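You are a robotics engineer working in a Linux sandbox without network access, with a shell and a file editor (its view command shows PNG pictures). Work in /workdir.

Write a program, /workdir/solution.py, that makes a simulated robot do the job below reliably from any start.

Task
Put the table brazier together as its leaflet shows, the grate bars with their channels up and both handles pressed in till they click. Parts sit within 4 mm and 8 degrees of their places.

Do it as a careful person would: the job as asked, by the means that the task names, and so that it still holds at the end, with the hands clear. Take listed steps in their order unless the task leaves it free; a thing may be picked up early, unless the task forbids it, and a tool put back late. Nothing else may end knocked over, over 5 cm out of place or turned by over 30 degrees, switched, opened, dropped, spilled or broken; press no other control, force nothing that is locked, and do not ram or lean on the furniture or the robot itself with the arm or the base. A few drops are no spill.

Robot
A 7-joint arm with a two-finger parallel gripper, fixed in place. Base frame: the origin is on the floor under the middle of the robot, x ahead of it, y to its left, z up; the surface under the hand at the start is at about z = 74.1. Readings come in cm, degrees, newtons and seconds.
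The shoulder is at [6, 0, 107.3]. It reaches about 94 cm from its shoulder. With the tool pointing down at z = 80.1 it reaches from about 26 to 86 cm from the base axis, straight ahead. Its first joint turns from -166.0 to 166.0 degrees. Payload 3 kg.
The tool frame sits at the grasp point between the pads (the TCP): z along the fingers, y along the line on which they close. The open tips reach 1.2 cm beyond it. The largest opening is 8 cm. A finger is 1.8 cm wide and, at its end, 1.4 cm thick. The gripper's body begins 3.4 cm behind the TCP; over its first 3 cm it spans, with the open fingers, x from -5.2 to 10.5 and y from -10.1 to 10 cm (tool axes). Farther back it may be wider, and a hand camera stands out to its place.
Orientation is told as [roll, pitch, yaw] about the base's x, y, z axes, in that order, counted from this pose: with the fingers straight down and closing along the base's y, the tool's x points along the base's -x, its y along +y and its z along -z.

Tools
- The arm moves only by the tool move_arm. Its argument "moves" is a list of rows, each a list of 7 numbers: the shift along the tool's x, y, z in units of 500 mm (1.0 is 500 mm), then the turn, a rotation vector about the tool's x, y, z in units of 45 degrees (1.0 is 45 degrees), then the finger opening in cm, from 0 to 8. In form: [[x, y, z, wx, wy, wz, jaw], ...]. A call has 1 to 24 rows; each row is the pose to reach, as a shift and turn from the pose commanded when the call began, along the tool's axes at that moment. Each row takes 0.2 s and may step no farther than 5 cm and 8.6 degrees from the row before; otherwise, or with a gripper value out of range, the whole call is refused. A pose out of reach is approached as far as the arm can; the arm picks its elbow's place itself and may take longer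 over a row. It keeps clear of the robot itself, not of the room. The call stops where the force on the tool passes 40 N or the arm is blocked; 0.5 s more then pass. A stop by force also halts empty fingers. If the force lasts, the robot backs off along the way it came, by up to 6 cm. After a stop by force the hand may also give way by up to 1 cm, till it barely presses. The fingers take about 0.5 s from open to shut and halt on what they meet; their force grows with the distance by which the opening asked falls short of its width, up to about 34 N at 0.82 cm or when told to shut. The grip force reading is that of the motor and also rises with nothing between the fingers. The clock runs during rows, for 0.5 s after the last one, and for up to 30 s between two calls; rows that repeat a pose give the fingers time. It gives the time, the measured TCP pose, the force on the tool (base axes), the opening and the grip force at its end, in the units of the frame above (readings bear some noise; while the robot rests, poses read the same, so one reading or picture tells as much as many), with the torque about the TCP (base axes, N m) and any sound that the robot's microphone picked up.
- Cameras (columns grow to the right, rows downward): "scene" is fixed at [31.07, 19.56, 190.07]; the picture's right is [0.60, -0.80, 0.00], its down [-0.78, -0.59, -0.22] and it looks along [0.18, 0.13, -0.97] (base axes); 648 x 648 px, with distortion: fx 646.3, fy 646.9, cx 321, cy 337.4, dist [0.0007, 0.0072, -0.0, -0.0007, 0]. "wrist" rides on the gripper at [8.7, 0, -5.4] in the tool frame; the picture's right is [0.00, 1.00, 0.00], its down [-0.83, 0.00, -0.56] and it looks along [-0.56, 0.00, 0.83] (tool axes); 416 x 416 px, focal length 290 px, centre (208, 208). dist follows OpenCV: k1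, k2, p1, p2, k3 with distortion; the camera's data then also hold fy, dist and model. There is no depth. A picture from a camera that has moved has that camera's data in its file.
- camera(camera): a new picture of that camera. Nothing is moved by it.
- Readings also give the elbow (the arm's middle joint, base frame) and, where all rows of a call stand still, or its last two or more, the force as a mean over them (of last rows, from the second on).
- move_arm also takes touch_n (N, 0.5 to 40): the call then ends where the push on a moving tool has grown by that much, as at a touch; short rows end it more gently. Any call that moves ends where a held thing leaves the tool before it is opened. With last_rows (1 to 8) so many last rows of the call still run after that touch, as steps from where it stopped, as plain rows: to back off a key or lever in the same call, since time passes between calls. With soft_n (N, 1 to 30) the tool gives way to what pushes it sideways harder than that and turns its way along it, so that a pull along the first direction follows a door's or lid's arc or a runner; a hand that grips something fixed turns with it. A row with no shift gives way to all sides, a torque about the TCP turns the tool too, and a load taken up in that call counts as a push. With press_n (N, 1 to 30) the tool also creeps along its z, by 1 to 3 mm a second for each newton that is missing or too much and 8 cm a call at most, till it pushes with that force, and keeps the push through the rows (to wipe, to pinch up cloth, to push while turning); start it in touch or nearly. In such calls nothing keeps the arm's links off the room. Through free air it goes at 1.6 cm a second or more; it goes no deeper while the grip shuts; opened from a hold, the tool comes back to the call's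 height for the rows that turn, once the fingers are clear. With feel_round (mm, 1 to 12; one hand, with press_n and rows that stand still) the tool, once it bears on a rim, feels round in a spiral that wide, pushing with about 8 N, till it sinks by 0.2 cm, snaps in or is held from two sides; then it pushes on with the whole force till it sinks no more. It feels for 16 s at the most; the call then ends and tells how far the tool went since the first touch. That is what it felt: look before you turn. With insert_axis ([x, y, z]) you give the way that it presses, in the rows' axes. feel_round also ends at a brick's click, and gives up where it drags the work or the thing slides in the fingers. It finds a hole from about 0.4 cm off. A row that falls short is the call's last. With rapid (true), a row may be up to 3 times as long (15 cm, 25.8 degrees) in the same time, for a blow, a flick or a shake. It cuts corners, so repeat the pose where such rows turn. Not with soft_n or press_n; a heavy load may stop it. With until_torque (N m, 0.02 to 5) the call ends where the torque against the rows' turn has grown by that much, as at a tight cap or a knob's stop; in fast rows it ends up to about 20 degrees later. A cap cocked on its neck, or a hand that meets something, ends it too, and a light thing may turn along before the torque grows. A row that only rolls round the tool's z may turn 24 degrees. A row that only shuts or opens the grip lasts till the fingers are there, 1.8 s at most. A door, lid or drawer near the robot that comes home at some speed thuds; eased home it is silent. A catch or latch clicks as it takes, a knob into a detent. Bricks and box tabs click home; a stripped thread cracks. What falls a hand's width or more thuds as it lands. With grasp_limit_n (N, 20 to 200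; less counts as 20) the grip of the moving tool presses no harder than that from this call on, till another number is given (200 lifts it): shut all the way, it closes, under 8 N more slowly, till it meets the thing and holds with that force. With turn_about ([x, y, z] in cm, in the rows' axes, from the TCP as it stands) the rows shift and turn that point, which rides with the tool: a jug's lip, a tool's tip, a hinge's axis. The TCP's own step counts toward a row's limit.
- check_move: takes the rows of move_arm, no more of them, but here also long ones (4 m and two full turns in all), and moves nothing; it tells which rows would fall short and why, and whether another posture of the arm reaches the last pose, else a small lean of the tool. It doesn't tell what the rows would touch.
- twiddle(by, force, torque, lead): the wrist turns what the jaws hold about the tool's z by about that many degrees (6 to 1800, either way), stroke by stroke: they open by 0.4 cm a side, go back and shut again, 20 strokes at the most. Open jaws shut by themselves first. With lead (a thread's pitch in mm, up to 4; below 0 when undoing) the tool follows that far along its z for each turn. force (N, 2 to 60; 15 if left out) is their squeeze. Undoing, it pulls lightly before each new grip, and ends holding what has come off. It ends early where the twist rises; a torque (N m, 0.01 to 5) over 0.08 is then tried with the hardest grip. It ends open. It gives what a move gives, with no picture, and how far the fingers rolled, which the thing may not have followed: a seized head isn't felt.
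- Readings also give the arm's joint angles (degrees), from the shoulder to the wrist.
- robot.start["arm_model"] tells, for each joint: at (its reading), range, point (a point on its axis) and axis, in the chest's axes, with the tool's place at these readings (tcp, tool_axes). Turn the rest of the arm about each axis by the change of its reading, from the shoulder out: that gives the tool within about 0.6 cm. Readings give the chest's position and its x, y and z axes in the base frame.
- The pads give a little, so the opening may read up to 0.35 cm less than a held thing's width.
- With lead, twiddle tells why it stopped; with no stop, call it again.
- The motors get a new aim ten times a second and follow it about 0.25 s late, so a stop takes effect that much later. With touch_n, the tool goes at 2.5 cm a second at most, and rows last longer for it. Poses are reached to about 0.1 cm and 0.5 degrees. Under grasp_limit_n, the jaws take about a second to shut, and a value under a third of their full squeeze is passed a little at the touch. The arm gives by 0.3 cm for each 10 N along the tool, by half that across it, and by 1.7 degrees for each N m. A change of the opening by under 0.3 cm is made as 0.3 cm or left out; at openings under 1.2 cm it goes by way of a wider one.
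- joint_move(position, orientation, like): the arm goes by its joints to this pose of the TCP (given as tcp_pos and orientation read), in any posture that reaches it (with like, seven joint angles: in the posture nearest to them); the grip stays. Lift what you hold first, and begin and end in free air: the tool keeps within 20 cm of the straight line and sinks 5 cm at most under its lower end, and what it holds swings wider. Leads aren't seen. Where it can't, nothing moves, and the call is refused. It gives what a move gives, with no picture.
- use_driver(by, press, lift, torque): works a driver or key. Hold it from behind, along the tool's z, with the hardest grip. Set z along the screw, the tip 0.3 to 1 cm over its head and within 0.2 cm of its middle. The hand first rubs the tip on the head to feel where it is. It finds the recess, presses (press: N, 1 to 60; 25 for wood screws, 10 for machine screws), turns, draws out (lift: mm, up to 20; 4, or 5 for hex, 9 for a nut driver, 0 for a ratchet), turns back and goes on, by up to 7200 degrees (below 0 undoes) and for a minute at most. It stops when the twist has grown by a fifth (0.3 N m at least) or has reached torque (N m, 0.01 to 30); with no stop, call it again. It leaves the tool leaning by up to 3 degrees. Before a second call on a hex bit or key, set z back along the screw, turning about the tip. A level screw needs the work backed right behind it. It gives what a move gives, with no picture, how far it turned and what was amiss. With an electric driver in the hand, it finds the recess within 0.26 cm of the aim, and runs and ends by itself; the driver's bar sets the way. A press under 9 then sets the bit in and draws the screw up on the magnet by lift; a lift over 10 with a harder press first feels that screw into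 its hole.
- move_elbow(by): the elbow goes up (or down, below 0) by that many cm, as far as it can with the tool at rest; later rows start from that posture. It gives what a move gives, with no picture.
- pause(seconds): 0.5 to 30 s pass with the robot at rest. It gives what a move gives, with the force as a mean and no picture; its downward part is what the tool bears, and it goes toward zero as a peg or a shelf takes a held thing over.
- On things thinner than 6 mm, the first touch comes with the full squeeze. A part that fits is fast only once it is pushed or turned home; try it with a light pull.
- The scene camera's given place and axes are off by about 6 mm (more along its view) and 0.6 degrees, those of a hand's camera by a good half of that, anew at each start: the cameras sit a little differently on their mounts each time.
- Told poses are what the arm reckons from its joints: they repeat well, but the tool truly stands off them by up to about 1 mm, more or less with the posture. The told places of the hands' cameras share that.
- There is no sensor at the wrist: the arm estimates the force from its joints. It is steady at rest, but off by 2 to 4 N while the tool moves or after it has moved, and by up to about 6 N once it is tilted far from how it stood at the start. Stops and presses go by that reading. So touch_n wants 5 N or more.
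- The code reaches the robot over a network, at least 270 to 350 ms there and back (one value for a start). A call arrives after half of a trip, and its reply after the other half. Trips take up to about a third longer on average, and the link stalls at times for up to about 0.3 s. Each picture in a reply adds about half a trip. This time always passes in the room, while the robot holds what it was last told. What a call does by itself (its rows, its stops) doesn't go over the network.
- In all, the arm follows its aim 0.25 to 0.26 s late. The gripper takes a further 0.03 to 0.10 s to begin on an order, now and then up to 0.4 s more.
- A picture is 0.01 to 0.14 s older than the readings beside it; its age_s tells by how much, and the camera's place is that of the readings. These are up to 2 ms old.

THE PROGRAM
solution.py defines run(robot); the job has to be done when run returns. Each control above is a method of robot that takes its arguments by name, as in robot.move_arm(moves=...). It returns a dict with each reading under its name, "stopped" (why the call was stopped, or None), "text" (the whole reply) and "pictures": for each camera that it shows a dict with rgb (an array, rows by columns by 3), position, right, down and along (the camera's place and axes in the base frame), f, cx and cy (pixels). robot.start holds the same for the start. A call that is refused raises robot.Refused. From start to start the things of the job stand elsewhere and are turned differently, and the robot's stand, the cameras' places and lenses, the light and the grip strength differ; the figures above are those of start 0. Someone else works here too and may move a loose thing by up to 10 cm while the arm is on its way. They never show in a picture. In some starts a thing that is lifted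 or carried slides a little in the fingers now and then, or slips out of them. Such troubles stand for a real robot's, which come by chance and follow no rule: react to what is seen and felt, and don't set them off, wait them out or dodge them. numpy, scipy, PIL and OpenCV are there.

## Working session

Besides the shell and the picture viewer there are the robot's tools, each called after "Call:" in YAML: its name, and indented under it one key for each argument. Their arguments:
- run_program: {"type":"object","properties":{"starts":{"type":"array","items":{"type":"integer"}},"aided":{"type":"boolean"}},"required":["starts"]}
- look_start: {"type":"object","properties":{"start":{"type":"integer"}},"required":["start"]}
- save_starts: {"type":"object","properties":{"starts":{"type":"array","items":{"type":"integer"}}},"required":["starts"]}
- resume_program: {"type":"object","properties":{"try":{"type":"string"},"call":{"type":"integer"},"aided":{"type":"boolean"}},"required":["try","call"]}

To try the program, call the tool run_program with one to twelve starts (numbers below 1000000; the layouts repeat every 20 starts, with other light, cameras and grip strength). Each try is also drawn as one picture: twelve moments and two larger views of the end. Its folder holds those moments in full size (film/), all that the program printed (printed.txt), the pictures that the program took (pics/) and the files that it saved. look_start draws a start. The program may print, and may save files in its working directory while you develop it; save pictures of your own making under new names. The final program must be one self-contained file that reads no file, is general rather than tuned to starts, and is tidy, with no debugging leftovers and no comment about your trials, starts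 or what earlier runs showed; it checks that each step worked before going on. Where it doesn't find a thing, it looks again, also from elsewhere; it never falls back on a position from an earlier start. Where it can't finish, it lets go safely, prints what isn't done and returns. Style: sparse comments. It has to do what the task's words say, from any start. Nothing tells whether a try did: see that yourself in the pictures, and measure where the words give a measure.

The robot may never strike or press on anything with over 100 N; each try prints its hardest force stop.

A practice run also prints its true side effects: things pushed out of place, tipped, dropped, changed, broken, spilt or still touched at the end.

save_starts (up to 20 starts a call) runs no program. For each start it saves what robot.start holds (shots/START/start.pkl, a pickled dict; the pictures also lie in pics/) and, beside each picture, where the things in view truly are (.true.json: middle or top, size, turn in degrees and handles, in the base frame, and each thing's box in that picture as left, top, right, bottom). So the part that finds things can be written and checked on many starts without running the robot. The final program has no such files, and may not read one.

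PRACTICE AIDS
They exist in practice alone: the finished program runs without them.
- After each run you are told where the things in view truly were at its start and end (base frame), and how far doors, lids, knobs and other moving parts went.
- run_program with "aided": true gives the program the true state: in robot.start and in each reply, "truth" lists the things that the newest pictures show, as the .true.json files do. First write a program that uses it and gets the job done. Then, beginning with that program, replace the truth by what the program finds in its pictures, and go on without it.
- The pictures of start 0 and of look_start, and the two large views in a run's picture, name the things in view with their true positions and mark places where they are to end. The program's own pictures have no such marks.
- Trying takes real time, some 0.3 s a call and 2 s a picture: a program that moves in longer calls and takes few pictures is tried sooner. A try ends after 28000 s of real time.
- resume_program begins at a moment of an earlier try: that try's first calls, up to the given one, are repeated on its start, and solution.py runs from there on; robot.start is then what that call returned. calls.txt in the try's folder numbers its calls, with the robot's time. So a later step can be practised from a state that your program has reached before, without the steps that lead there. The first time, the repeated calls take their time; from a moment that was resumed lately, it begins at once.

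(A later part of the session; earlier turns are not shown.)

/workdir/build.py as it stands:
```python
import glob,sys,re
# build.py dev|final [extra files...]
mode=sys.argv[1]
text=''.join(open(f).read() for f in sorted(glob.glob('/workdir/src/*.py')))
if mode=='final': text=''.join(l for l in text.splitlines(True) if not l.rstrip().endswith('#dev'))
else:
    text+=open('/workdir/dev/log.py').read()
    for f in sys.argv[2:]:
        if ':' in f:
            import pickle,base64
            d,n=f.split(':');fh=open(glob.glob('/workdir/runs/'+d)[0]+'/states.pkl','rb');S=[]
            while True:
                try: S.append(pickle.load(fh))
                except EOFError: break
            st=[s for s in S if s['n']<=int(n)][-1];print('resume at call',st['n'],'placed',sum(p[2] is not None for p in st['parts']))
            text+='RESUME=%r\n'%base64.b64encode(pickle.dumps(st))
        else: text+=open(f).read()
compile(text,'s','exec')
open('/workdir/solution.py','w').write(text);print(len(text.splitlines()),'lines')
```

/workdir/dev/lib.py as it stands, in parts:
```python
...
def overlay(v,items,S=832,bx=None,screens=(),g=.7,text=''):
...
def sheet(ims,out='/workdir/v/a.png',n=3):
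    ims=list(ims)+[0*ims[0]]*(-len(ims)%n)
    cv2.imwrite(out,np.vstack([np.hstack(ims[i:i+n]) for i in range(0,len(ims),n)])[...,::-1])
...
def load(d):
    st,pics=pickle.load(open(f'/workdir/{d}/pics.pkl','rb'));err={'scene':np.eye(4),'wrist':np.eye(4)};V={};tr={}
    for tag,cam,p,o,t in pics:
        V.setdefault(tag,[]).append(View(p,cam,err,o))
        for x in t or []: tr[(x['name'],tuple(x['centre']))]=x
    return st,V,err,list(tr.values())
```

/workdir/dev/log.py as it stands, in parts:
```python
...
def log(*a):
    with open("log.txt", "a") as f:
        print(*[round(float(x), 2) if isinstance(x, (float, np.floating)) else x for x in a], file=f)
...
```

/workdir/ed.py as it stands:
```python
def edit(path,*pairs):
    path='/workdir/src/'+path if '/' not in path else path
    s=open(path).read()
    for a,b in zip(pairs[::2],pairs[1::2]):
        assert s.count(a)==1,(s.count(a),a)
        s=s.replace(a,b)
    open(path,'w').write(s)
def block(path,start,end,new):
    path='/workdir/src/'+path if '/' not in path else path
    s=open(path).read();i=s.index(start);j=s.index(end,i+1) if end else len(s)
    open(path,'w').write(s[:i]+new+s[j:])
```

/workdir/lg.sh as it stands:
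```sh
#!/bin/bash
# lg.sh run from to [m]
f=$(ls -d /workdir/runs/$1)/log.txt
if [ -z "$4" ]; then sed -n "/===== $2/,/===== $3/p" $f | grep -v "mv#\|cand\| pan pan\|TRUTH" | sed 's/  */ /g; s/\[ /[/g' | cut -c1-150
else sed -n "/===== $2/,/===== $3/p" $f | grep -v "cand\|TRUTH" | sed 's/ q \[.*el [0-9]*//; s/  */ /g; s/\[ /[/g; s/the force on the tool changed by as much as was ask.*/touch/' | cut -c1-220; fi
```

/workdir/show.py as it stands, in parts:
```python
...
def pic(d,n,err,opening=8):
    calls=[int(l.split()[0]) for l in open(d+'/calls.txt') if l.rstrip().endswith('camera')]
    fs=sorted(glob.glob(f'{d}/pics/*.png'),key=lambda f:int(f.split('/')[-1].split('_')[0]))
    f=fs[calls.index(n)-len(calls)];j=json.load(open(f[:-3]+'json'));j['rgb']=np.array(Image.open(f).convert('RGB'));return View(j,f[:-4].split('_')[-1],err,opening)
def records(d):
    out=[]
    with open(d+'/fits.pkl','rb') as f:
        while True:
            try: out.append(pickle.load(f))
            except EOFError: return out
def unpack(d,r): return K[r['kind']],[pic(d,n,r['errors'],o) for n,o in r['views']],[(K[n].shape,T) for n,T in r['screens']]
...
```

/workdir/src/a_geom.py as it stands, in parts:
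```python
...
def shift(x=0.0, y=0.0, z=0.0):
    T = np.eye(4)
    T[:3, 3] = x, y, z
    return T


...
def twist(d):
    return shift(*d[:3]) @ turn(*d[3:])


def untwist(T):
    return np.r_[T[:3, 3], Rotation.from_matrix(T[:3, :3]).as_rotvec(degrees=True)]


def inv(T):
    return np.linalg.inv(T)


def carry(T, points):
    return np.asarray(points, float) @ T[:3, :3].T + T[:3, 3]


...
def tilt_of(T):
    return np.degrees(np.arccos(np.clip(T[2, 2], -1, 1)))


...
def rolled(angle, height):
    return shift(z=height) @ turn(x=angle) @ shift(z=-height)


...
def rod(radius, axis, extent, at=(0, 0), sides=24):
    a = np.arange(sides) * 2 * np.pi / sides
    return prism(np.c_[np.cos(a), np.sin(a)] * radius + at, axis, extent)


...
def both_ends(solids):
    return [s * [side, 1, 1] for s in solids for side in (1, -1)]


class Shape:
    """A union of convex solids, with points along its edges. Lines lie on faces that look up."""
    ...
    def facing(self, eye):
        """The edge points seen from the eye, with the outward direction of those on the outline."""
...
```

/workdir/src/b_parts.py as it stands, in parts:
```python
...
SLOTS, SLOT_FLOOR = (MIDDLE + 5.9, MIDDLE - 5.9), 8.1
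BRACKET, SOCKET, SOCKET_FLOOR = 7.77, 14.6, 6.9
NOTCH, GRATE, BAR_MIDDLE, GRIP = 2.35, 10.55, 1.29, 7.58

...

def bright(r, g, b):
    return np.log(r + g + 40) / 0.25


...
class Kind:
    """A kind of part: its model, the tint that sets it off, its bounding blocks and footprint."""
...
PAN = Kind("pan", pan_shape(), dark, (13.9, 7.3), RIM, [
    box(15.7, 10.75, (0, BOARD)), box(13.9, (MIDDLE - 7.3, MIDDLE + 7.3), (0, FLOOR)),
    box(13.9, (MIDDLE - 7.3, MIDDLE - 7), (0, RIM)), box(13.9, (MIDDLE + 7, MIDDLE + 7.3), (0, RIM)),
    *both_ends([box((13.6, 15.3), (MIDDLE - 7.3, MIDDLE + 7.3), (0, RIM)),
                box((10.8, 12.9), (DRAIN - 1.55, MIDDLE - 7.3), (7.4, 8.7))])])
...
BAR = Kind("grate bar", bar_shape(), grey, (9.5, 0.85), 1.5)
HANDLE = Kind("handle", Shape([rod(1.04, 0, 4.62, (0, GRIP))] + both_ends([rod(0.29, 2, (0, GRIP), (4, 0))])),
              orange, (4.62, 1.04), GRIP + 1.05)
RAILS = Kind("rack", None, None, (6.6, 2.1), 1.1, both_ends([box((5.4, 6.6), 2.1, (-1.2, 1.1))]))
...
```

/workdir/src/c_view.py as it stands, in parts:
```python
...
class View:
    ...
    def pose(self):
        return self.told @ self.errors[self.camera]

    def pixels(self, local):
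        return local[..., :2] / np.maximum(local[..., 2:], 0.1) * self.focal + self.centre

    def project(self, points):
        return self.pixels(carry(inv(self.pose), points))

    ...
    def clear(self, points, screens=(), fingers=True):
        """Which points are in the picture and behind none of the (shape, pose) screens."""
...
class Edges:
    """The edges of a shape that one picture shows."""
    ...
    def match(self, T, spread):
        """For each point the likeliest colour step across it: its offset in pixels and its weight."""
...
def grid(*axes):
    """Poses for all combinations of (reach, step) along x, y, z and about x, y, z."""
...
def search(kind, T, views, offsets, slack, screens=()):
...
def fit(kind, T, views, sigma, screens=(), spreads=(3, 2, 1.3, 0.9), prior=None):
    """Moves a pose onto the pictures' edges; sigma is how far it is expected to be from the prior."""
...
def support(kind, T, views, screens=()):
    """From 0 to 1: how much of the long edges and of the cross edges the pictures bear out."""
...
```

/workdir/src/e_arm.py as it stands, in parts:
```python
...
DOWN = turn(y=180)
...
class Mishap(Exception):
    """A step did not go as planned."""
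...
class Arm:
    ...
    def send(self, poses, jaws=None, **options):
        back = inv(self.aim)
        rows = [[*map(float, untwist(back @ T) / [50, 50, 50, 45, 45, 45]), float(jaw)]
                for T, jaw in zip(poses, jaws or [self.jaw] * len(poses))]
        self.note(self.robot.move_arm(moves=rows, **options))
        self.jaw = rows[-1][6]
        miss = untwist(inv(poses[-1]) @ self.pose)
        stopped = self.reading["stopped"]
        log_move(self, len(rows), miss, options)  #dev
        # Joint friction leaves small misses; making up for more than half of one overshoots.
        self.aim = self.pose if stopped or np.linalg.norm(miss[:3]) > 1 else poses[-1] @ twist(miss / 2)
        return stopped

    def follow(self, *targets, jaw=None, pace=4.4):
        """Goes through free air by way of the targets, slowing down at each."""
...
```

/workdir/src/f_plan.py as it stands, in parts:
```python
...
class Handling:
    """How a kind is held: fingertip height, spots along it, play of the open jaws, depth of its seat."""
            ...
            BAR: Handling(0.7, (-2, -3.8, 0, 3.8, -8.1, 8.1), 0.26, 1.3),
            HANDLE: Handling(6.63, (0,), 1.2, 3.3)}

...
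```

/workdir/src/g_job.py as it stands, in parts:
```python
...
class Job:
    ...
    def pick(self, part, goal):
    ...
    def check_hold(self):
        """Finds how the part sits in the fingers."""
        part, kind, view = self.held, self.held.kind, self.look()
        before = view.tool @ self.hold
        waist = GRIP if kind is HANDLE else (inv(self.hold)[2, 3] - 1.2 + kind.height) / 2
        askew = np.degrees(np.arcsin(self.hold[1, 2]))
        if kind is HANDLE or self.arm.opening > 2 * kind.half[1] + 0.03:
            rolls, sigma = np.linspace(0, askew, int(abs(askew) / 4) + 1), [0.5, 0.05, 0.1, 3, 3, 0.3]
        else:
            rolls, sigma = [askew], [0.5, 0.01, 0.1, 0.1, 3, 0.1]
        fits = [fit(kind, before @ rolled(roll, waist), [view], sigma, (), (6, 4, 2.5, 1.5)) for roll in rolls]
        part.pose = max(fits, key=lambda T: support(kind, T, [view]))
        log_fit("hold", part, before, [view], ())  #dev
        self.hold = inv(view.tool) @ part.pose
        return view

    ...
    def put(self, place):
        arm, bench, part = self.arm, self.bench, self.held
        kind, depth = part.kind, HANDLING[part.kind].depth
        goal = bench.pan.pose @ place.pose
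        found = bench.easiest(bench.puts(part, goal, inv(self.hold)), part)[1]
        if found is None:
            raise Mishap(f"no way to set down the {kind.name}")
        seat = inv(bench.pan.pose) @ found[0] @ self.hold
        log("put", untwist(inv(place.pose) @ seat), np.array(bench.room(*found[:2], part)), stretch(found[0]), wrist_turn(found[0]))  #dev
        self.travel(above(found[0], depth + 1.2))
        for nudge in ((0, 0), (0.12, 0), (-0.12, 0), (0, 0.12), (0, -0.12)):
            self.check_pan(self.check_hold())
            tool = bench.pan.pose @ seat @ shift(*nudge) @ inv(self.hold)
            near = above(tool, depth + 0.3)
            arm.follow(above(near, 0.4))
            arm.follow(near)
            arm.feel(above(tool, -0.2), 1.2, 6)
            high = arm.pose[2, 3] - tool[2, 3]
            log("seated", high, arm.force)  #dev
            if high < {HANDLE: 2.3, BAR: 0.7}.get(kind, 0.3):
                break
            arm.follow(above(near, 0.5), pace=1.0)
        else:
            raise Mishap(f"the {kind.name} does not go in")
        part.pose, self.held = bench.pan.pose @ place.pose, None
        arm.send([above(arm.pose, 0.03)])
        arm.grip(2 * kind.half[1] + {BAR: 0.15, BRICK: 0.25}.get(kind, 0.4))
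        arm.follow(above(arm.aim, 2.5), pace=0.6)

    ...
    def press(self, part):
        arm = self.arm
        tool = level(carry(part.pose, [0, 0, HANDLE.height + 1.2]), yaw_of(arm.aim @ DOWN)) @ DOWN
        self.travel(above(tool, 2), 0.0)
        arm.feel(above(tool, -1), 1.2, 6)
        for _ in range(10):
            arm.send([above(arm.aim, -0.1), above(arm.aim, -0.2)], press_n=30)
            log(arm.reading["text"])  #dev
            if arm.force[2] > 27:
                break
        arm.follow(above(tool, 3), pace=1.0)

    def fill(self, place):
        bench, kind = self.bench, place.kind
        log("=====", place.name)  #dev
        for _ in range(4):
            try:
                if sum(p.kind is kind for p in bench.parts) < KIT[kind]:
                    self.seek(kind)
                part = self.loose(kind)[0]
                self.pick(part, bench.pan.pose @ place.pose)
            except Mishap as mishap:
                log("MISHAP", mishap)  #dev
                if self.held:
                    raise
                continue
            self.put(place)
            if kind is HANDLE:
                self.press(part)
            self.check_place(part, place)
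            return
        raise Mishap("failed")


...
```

```bash
cd /workdir && ./lg.sh 014_start2 "grate bar 1" "handle 1" | grep "seated\|placed\|MISH" | cut -c1-80 | paste - - ; grep TRUTH runs/014_start2/log.txt | tail -1 | cut -c1-330; ./lg.sh 014_start2 "handle 1" x | cut -c1-140; python3 show.py 014_start2 $(./lg.sh 014_start2 "handle 1" x | grep -o "^ #[0-9]*" | tr -d ' #' | head -3)
```

```text
seated 0.01 [-1.7 -0.9 2.8]	placed grate bar 1 0.59 [0.01 -0.01 0.03 0. 0.08 -0.03]
seated -0.06 [-1. -2.6 3.6]	placed grate bar 2 0.59 [0.01 0.03 0.02 0.19 0.08 0.05]
seated -0.13 [-0.2 -1.2 0.7]	placed grate bar 3 0.61 [0.02 0.08 0.2 0.03 0.05 -0.04]
seated -0.1 [-0.5 -2.2 0.4]	placed grate bar 4 0.62 [-0.02 0.02 0.02 -0.01 0.01 -0.59]
seated -0.06 [-1.2 -2.5 2.7]	placed grate bar 5 0.63 [0.02 0.05 0.1 -0.01 0.12 -0.11]
seated -0.14 [0.8 -1. 1.4]	placed grate bar 6 0.61 [-0.01 0.03 -0.05 0.02 -0.03 -0.51]
seated -0.1 [-1.9 -2. 2.9]	placed grate bar 7 0.62 [-0.01 0.04 0.11 -0.03 0.08 -0.39]
seated -0.13 [-1.4 -1.7 0.2]	placed grate bar 8 0.6 [-0. 0.08 0.1 0.08 0.06 -0.31]
seated -0.04 [-0.8 -0.7 1.7]	placed grate bar 9 0.62 [0.06 0.02 0.03 0.07 -0.01 -0.55]
TRUTH pan[0.03 0.06 5.01] t0 bar[11.98  1.39 11.31] t0 bar[ 8.96  1.37 11.31] t0 bar[ 6.03  1.33 11.31] t0 bar[ 3.    1.31 11.31] t0 bar[-0.01  1.38 11.31] t0 bar[-3.05  1.25 11.31] t0 bar[-6.06  1.33 11.31] t0 bar[-8.99  1.29 11.31] t0 bar[-12.01   1.36  11.31] t0 comb[0.04 8.23 9.81] t0 comb[-0.02 -3.56  9.81] t0 gutter[ 0.04 
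===== handle 1
plan 0.85 [0. 0. 7.83 0. -0. 0. ] lean 8.47 wrist -34.67 45.8 3.28 [5.03 1.2 ]
 #353 refit handle moved [-0.05 0.11 0.21 0.98 0. -1.12] support [0.59]
 #355 refit handle moved [0.16 0.08 -0.16 0.94 -0.68 0.7 ] support [0.54 0.62]
 #360 hold handle moved [0.2 0.04 0.05 0.47 -1.4 0.03] support [0.64]
put [0. -0. 0. -0. 0. 0.] [1.1 4.72] 60.18 -66.86
 #362 hold handle moved [0.05 0.02 -0.02 0.14 -0.23 0.05] support [0.67]
seated -0.09 [-1.1 0.1 0.8]
time: 674.8
tcp_pos: [66.86, 33.49, 90.46]
orientation: [-0.1, 0.1, 6.6]
force: [-9.2, -2.6, 20.7]
torque: [-0.04, 0.2, 0.0]
opening: 0.0
grip_force: 25.8
joint angles: [67.6, 49.5, -50.5, 89.1, 41.6, 62.0, 0.0]
elbow: [22.3, 22.9, 123.81]
joints allow a turn about the tool's z of: [130.0, -250.0]
chest position: [-0.06, -0.03, 107.3]
chest axes: [[1.0, 0.0, 0.0007], [0.0, 1.0, 0.0003], [-0.0007, -0.0003, 1.0]]
heard: snap
time: 676.0
tcp_pos: [66.87, 33.49, 90.45]
orientation: [0.0, 0.1, 6.6]
force: [-12.0, -2.3, 31.7]
torque: [-0.05, 0.27, -0.01]
opening: 0.0
grip_force: 25.0
joint angles: [67.5, 49.4, -50.3, 89.0, 41.6, 61.9, -0.1]
elbow: [22.4, 22.88, 123.91]
joints allow a turn about the tool's z of: [130.0, -250.0]
chest position: [-0.09, -0.04, 107.3]
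chest axes: [[1.0, 0.0, 0.001], [0.0, 1.0, 0.0004], [-0.001, -0.0004, 1.0]]
 #376 refit handle moved [-0.12 -0.15 -0.21 -0.76 -0.04 -0.42] support [0.77]
placed handle 1 0.77 [-0.12 -0.15 -0.21 -0.76 -0.04 -0.42]
===== handle 2
plan 0.83 [0. 0. 7.83 0. -0. 0. ] lean 8.33 wrist -36.73 56.89 3.28 [3.09 1.18]
 #378 refit handle moved [0.03 -0.01 0.11 0.44 -0.1 -0.91] support [0.68]
 #380 refit handle moved [0.1 0.08 0.09 0.37 -0.89 0.7 ] support [0.67 0.57]
 #385 hold handle moved [0.05 -0.04 -0.01 -0.22 -0.55 0.09] support [0.58]
put [0. 0. -0. -0. 0. 0.] [1.58 6.17] 56.13 -42.0
 #387 hold handle moved [0.02 0.06 0.01 0.46 -0.15 -0.06] support [0.67]
seated 3.09 [0. -1. -0.8]
 #392 hold handle moved [-0.08 0.02 0.01 0.14 0.46 0.04] support [0.65]
seated 3.08 [0.4 -0.6 -1.1]
 #397 hold handle moved [-0.01 0.04 -0.02 0.32 0.39 -0.04] support [0.65]
seated 3.08 [-1.7 -2.2 -0.8]
 #402 hold handle moved [-0.09 -0.01 0.02 -0.05 0.58 0.06] support [0.67]
seated 3.06 [0. 0.5 0.6]
 #407 hold handle moved [-0.11 0.04 0.02 0.33 0.75 0.06] support [0.66]
seated 3.07 [-0.9 -1. -1.4]
```

View /workdir/v/a.png

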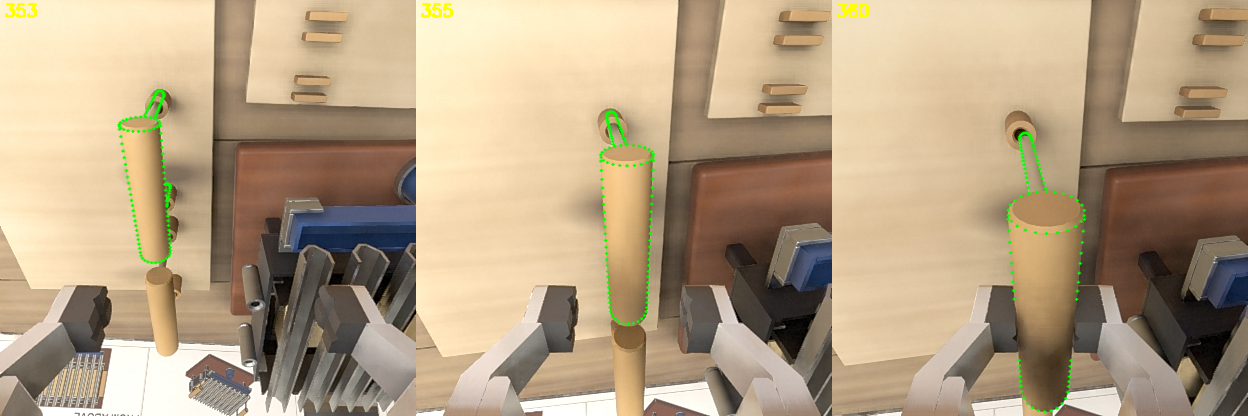

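```bash
cd /workdir && cat > t18.py <<'E'
import sys;sys.argv=sys.argv[:1]
src=open('show.py').read().split("if __name__")[0];exec(src)
d='/workdir/runs/014_start2';R=records(d);ims=[]
S=Shape(HANDLE.shape.solids,step=.2)
for n in(362,387,407,376):
    r=[x for x in R if x['n']==n and x['tag']!='pan'][0];k,vs,sc=unpack(d,r);v=vs[-1];T=r['pose'];P=[x for x in R if x['n']<=n and x['tag']=='pan'][-1]['pose']
    u=min([v.project(carry(T,[s*4,0,3])) for s in(-1,1)],key=lambda u:u[1]);w=130
    bx=(int(np.clip(u[0]-w/2,0,416-w)),int(np.clip(u[1]-w/2,0,416-w)),w)
    ims+=[overlay(v,[],390,bx,g=.8,text=str(n)),overlay(v,[(S,T),(PAN.shape,P,(255,0,255))],390,bx,g=.8)]
    print(untwist(inv(v.tool)@T@DOWN))
sheet(ims,n=4)
E
python3 t18.py; ./lg.sh 014_start2 "handle 1" "handle 2" m | grep "mv#" | tail -13 | cut -c1-200
```

```text
[-0.27 -0.94  7.77  7.02 -1.61 -0.19]
[-0.08 -0.59  7.79  4.37 -0.68 -0.06]
[ 0.22 -0.49  7.77  3.63  1.5  -0.1 ]
[ 0.14  2.99 14.79  0.48 -0.01  0.11]
 mv#363 t657.1 n1 [66.77 33.41 92.63] [7. 1.3 7.1] miss [-0.02 -0.07 0.08 0.03 -0.31 -0.12] F [-1. 0.1 -0.9] M [-0.03 -0.09 -0.08] jaw 0.0 1.97 32.3 
 mv#364 t658.2 n1 [66.77 33.51 92.33] [7.1 1.8 7.2] miss [-0.03 0.05 -0. -0.07 0.2 -0.16] F [-1.4 0.3 -1.9] M [-0.01 -0.19 0.06] jaw 0.0 1.97 33.3 
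 mv#365 t662.3 n16 [66.76 33.46 88.63] [7.2 1.8 6.7] miss [-0.01 0.01 -0.11 -0.19 0.14 0.34] F [-1.1 0.1 0.8] M [-0.03 0.03 -0.05] jaw 0.0 1.97 33.4 {'touch_n': 6} 
 mv#366 t663.4 n1 [66.65 33.44 88.64] [7.1 1.8 6.7] miss [0.11 -0.01 0.02 0.1 -0. 0. ] F [-0.4 0.1 -2.5] M [-0.03 -0.11 -0.05] jaw 0.0 1.97 33.3 
 mv#367 t664.7 n2 [66.67 33.45 88.53] [7.1 1.8 6.7] miss [0.03 -0.01 0.12 0.05 0. 0. ] F [-0.4 -0. -2.2] M [-0.04 0.02 0.03] jaw 2.48 2.47 0.2 
 mv#368 t667.0 n7 [66.73 33.46 91.1 ] [7.1 1.8 6.7] miss [-0.04 0.01 -0.01 0.03 0. 0. ] F [-1.4 0. -2.9] M [-0.04 0.02 -0.05] jaw 2.48 2.47 0.1 
 mv#369 t668.7 n4 [66.7 33.5 92.58] [7.1 1.8 6.7] miss [0. 0.04 0.02 0.01 0. 0. ] F [0.9 -0.5 -1.1] M [-0.05 0.07 0.09] jaw 2.48 2.47 0.1 
 mv#370 t670.4 n4 [66.73 33.52 92.75] [0.1 0. 6.5] miss [0.05 0.04 -0.03 -0.1 -0. 0.2 ] F [-1.3 0.1 -1.8] M [-0.06 -0.1 0.04] jaw 0.0 0.0 26.0 
 mv#371 t673.5 n13 [66.77 33.5 90.61] [0.2 0.1 6.5] miss [0.02 0.01 -0.89 -0.2 0.1 0.2 ] F [-2.6 -0.1 0.1] M [-0.11 -0.19 -0.02] jaw 0.0 0.0 25.9 {'touch_n': 6} stopped in row 11: touch
 mv#372 t674.8 n2 [66.86 33.49 90.46] [-0.1 0.1 6.6] miss [-0.09 -0.02 -0.05 0.3 0. -0.1 ] F [-9.2 -2.6 20.7] M [-0.04 0.2 0. ] jaw 0.0 0.0 25.8 {'press_n': 30} {'heard': 'snap'}
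 mv#373 t676.0 n2 [66.87 33.49 90.45] [0. 0.1 6.6] miss [-0.05 -0.01 -0.22 0.05 0. -0.05] F [-12. -2.3 31.7] M [-0.05 0.27 -0.01] jaw 0.0 0.0 25.0 {'press_n': 30} 
 mv#374 t678.1 n6 [66.71 33.47 92.08] [-0.2 0. 6.9] miss [0.08 -0.01 1.64 0.2 -0. -0.2 ] F [-2.2 -0.5 -3.4] M [0.08 -0.21 -0.08] jaw 0.0 0.0 26.2 
 mv#375 t679.9 n4 [67.21 30.43 95.55] [-0.2 0. 6.8] miss [-0.05 -0.09 -0.03 0.2 0. 0.1 ] F [-0.9 1.5 -2.8] M [-0.2 -0.1 0.05] jaw 8.0 8.01 0.0 
```

View /workdir/v/a.png

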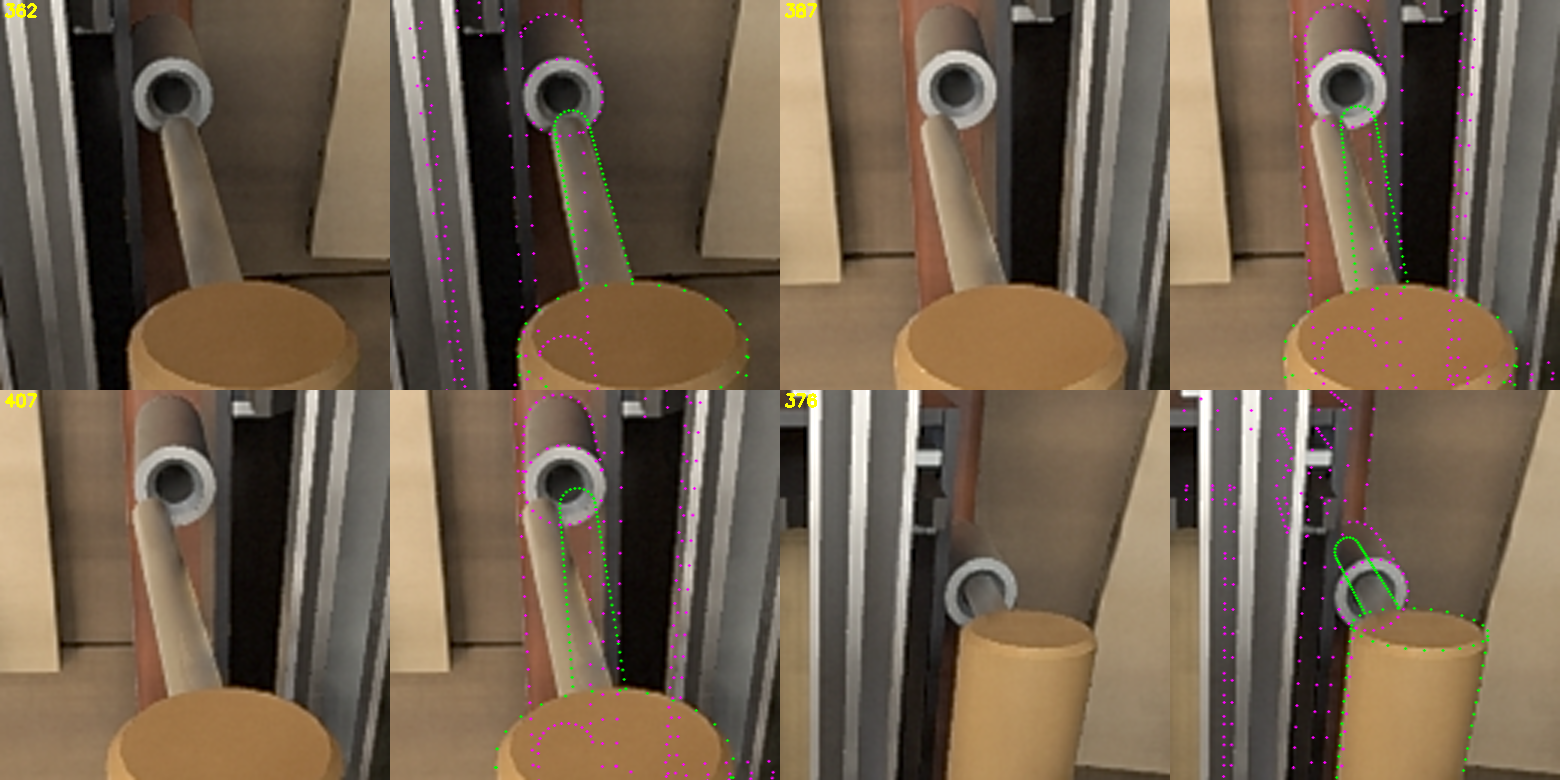

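```bash
cd /workdir && grep -l "handle\"" shots/*/pics/*.true.json | head -3; python3 - <<'E'
import json,glob
S=set()
for f in glob.glob('/workdir/shots/*/pics/*.true.json'):
    for t in json.load(open(f))['things']: S.add((t['name'],tuple(t['size'])))
print(S)
E
cat > t19.py <<'E'
import sys;sys.argv=sys.argv[:1]
src=open('show.py').read().split("if __name__")[0];exec(src)
d='/workdir/runs/014_start2';R=records(d)
def solids(p):
    Rr,L,c,r,G,tc,hd=p[:7]
    return [np.vstack([rod(Rr,0,L-c,(0,G)),rod(Rr-c,0,L,(0,G))])]+both_ends([np.vstack([rod(r,2,(tc,G),(hd,0)),rod(r-tc,2,(0,G-.1),(hd,0))])])
p=[1.0,4.62,.1,.29,7.6,.08,4];N=7
G=[]
def rec(n): return [x for x in R if x['n']==n and x['tag']!='pan'][0]
err=rec(355)['errors']
for n,ns,fix in((355,[(353,8),(355,4)],0),(380,[(378,8),(380,4),(353,8),(355,4)],0),(362,[(362,1.97)],0),(360,[(360,1.97)],0),(387,[(387,1.97)],-4.3),(407,[(407,1.97)],-5),(376,[(376,8)],0)):
    vs=[pic(d,a,err,o) for a,o in ns];HANDLE.cue=None
    T=max([fit(HANDLE,rec(n)['pose']@rolled(a,GRIP),vs,[.3,.1,.1,2,2,.5],(),(2,1.3)) for a in range(-8,9,2)],key=lambda T:support(HANDLE,T,vs))
    print(n,untwist(inv(rec(n)['pose'])@T),tilt_of(T));G.append((vs,len(p),T));p+=[0]*6
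p=np.array(p,float);p0=p.copy();sig=np.array([.1]*6+[.01]+[.3,.3,.3,2,2,2]*len(G))
for spread in(3,2,1.3,1,1,.8):
    S=Shape(solids(p),step=.25);M=[]
    for vs,i,T0 in G:
        T=T0@twist(p[i:i+6])
        for v in vs:
            idx,_=S.facing(carry(inv(T),v.pose[:3,3]));idx=idx[v.clear(carry(T,S.points[idx]))];e=Edges(v,S,T);loc,nn,miss,w=e.match(T,spread)
            if v.opening>3: w=w*(S.points[idx,2]>3)
            M.append((v,i,T0,idx,v.pixels(loc)+nn*miss[:,None],nn,np.sqrt(w)))
    def res(p):
        c=np.vstack(solids(p));r=S.rows;P=c[r[:,0].astype(int)]*(1-r[:,2:3])+c[r[:,1].astype(int)]*r[:,2:3]
        return np.concatenate([((v.project(carry(T0@twist(p[i:i+6]),P[idx]))-q)*nn).sum(1)*w for v,i,T0,idx,q,nn,w in M]+[(p-p0)/sig])
    r=res(p);J=np.array([(res(p+1e-3*e)-r)/1e-3 for e in np.eye(len(p))]).T;p=p-np.linalg.lstsq(J,r,rcond=None)[0]
    print(np.sqrt((r**2).mean()).round(3),' '.join('%.3f'%x for x in p[:N]))
for vs,i,T0 in G: T=T0@twist(p[i:i+6]);print(T[2,3]-74,T[2,3]-74+p[4],T[2,:2]*57.3,untwist(inv(vs[0].tool)@T@shift(z=p[4])@DOWN))
E
python3 t19.py
```

```text
{('grate comb', (27.0, 0.5, 3.4)), ('grate bar', (1.7, 19.0, 1.5)), ('brazier pan', (31.4, 21.5, 9.9)), ('small firebrick', (4.4, 10.0, 2.0)), ('grease gutter', (25.0, 2.4, 1.8))}
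355 [ 0.14  0.46  0.06  3.5  -0.95  0.  ] 4.224945627853925
380 [ 0.11 -0.35 -0.04 -2.63 -0.61  0.06] 1.2024994306695882
362 [ 0.01 -0.05 -0.   -0.4  -0.02  0.03] 0.5443296157725924
360 [ 0.11 -0.01 -0.04 -0.12 -0.43 -0.02] 0.9341027377121027
387 [ 0.   -0.51  0.02 -3.89 -0.04  0.01] 3.3393723819717662
407 [ 0.06 -0.61  0.   -4.71 -0.21 -0.03] 4.494947695337031
376 [ 0.08  0.07 -0.03  0.46 -0.53 -0.09] 0.6486237001848254
0.995 1.042 4.672 0.116 0.301 7.596 0.062 4.005
0.416 1.046 4.688 0.123 0.302 7.551 0.141 4.001
0.295 1.048 4.692 0.124 0.302 7.540 0.157 3.999
0.258 1.048 4.691 0.125 0.302 7.536 0.164 3.998
0.255 1.048 4.692 0.125 0.303 7.533 0.167 3.996
0.231 1.048 4.692 0.125 0.304 7.531 0.171 3.996
0.9752574146743456 8.506414284790202 [0.18 1.69] [-0.45 -3.88  9.01 -1.66 -0.36  0.5 ]
0.9827531864412151 8.513910056557071 [0.01 0.99] [-0.27 -4.42  8.85 -1.09  0.04  0.41]
11.297254198420418 18.828411068536276 [ 0.61 -0.56] [-0.04 -0.01  0.26  7.55 -1.9  -0.15]
3.977127104275894 11.50828397439175 [-0.06  0.64] [-0.05 -0.01  0.27  7.55 -2.01 -0.09]
11.437922665373918 18.969079535489776 [ 0.78 -3.29] [ 0.01 -0.    0.27  8.23 -1.16 -0.02]
11.061860111418099 18.593016981533957 [-0.18 -4.52] [ 0.01 -0.01  0.24  8.39  1.07 -0.1 ]
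6.694149843247445 14.2253067133633 [-0.11 -0.2 ] [ 0.06  3.06  7.24 -0.08  0.14  0.14]
```

```bash
cd /workdir && python3 - <<'E'
from ed import *
edit('b_parts.py','7.77, 14.6, 6.9','7.8, 14.6, 6.65','1.29, 7.58','1.29, 7.6',
'''HANDLE = Kind("handle", Shape([rod(1.04, 0, 4.62, (0, GRIP))] + both_ends([rod(0.29, 2, (0, GRIP), (4, 0))])),
              orange, (4.62, 1.04), GRIP + 1.05)''','''HANDLE = Kind("handle", handle_shape(), orange, (4.69, 1.0), GRIP + 1.05)''',
'''def bright(r, g, b):''','''def handle_shape():
    grip = np.vstack([rod(1.05, 0, 4.57, (0, GRIP)), rod(0.92, 0, 4.69, (0, GRIP))])
    leg = np.vstack([rod(0.3, 2, (0.24, GRIP), (4, 0)), rod(0.13, 2, (0, 1), (4, 0))])
    return Shape([grip] + both_ends([leg]))


def bright(r, g, b):''')
edit('f_plan.py','Handling(6.63, (0,), 1.2, 3.3)','Handling(6.4, (0,), 1.2, 3.3)')
edit('g_job.py','''        if kind is HANDLE or self.arm.opening > 2 * kind.half[1] + 0.03:
''','''        if kind is HANDLE:
            rolls, sigma = range(-10, 11, 2), [0.5, 0.05, 0.1, 3, 3, 0.3]
        elif self.arm.opening > 2 * kind.half[1] + 0.03:
''',
'''        fits = [fit(kind, before @ rolled(roll, waist), [view], sigma, (), (6, 4, 2.5, 1.5)) for roll in rolls]
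''','''        starts = [before @ rolled(roll, waist) for roll in rolls]
        starts.append(search(kind, starts[len(starts) // 2], [view], grid((1.5, 0.1), 0, (0.8, 0.1), 0, (10, 1)), 3))
        fits = [fit(kind, T, [view], sigma, (), (4, 2.5, 1.5)) for T in starts]
''',
"{HANDLE: 2.3, BAR: 0.7}","{HANDLE: 1.5, BAR: 0.7}",
'''            log(arm.reading["text"])  #dev
''','',
'''                self.pick(part, bench.pan.pose @ place.pose)
            except Mishap as mishap:
                log("MISHAP", mishap)  #dev
                if self.held:
                    raise
                continue
            self.put(place)
''','''                self.pick(part, bench.pan.pose @ place.pose)
                self.put(place)
            except IndexError:
                return
            except Mishap as mishap:
                log("MISHAP", mishap)  #dev
                if self.held and self.arm.opening < 0.2:
                    bench.parts.remove(self.held)
                    self.held, self.last_seen = None, self.arm.pose[:3, 3]
                if self.held:
                    raise
                continue
''','''        raise Mishap("failed")
''','')
edit('e_arm.py','''        return stopped

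''','''        if stopped and "left the tool" in stopped:
            raise Mishap("the part slipped out of the fingers")
        return stopped

''')
E
python3 build.py dev
```

```text
1313 lines
```

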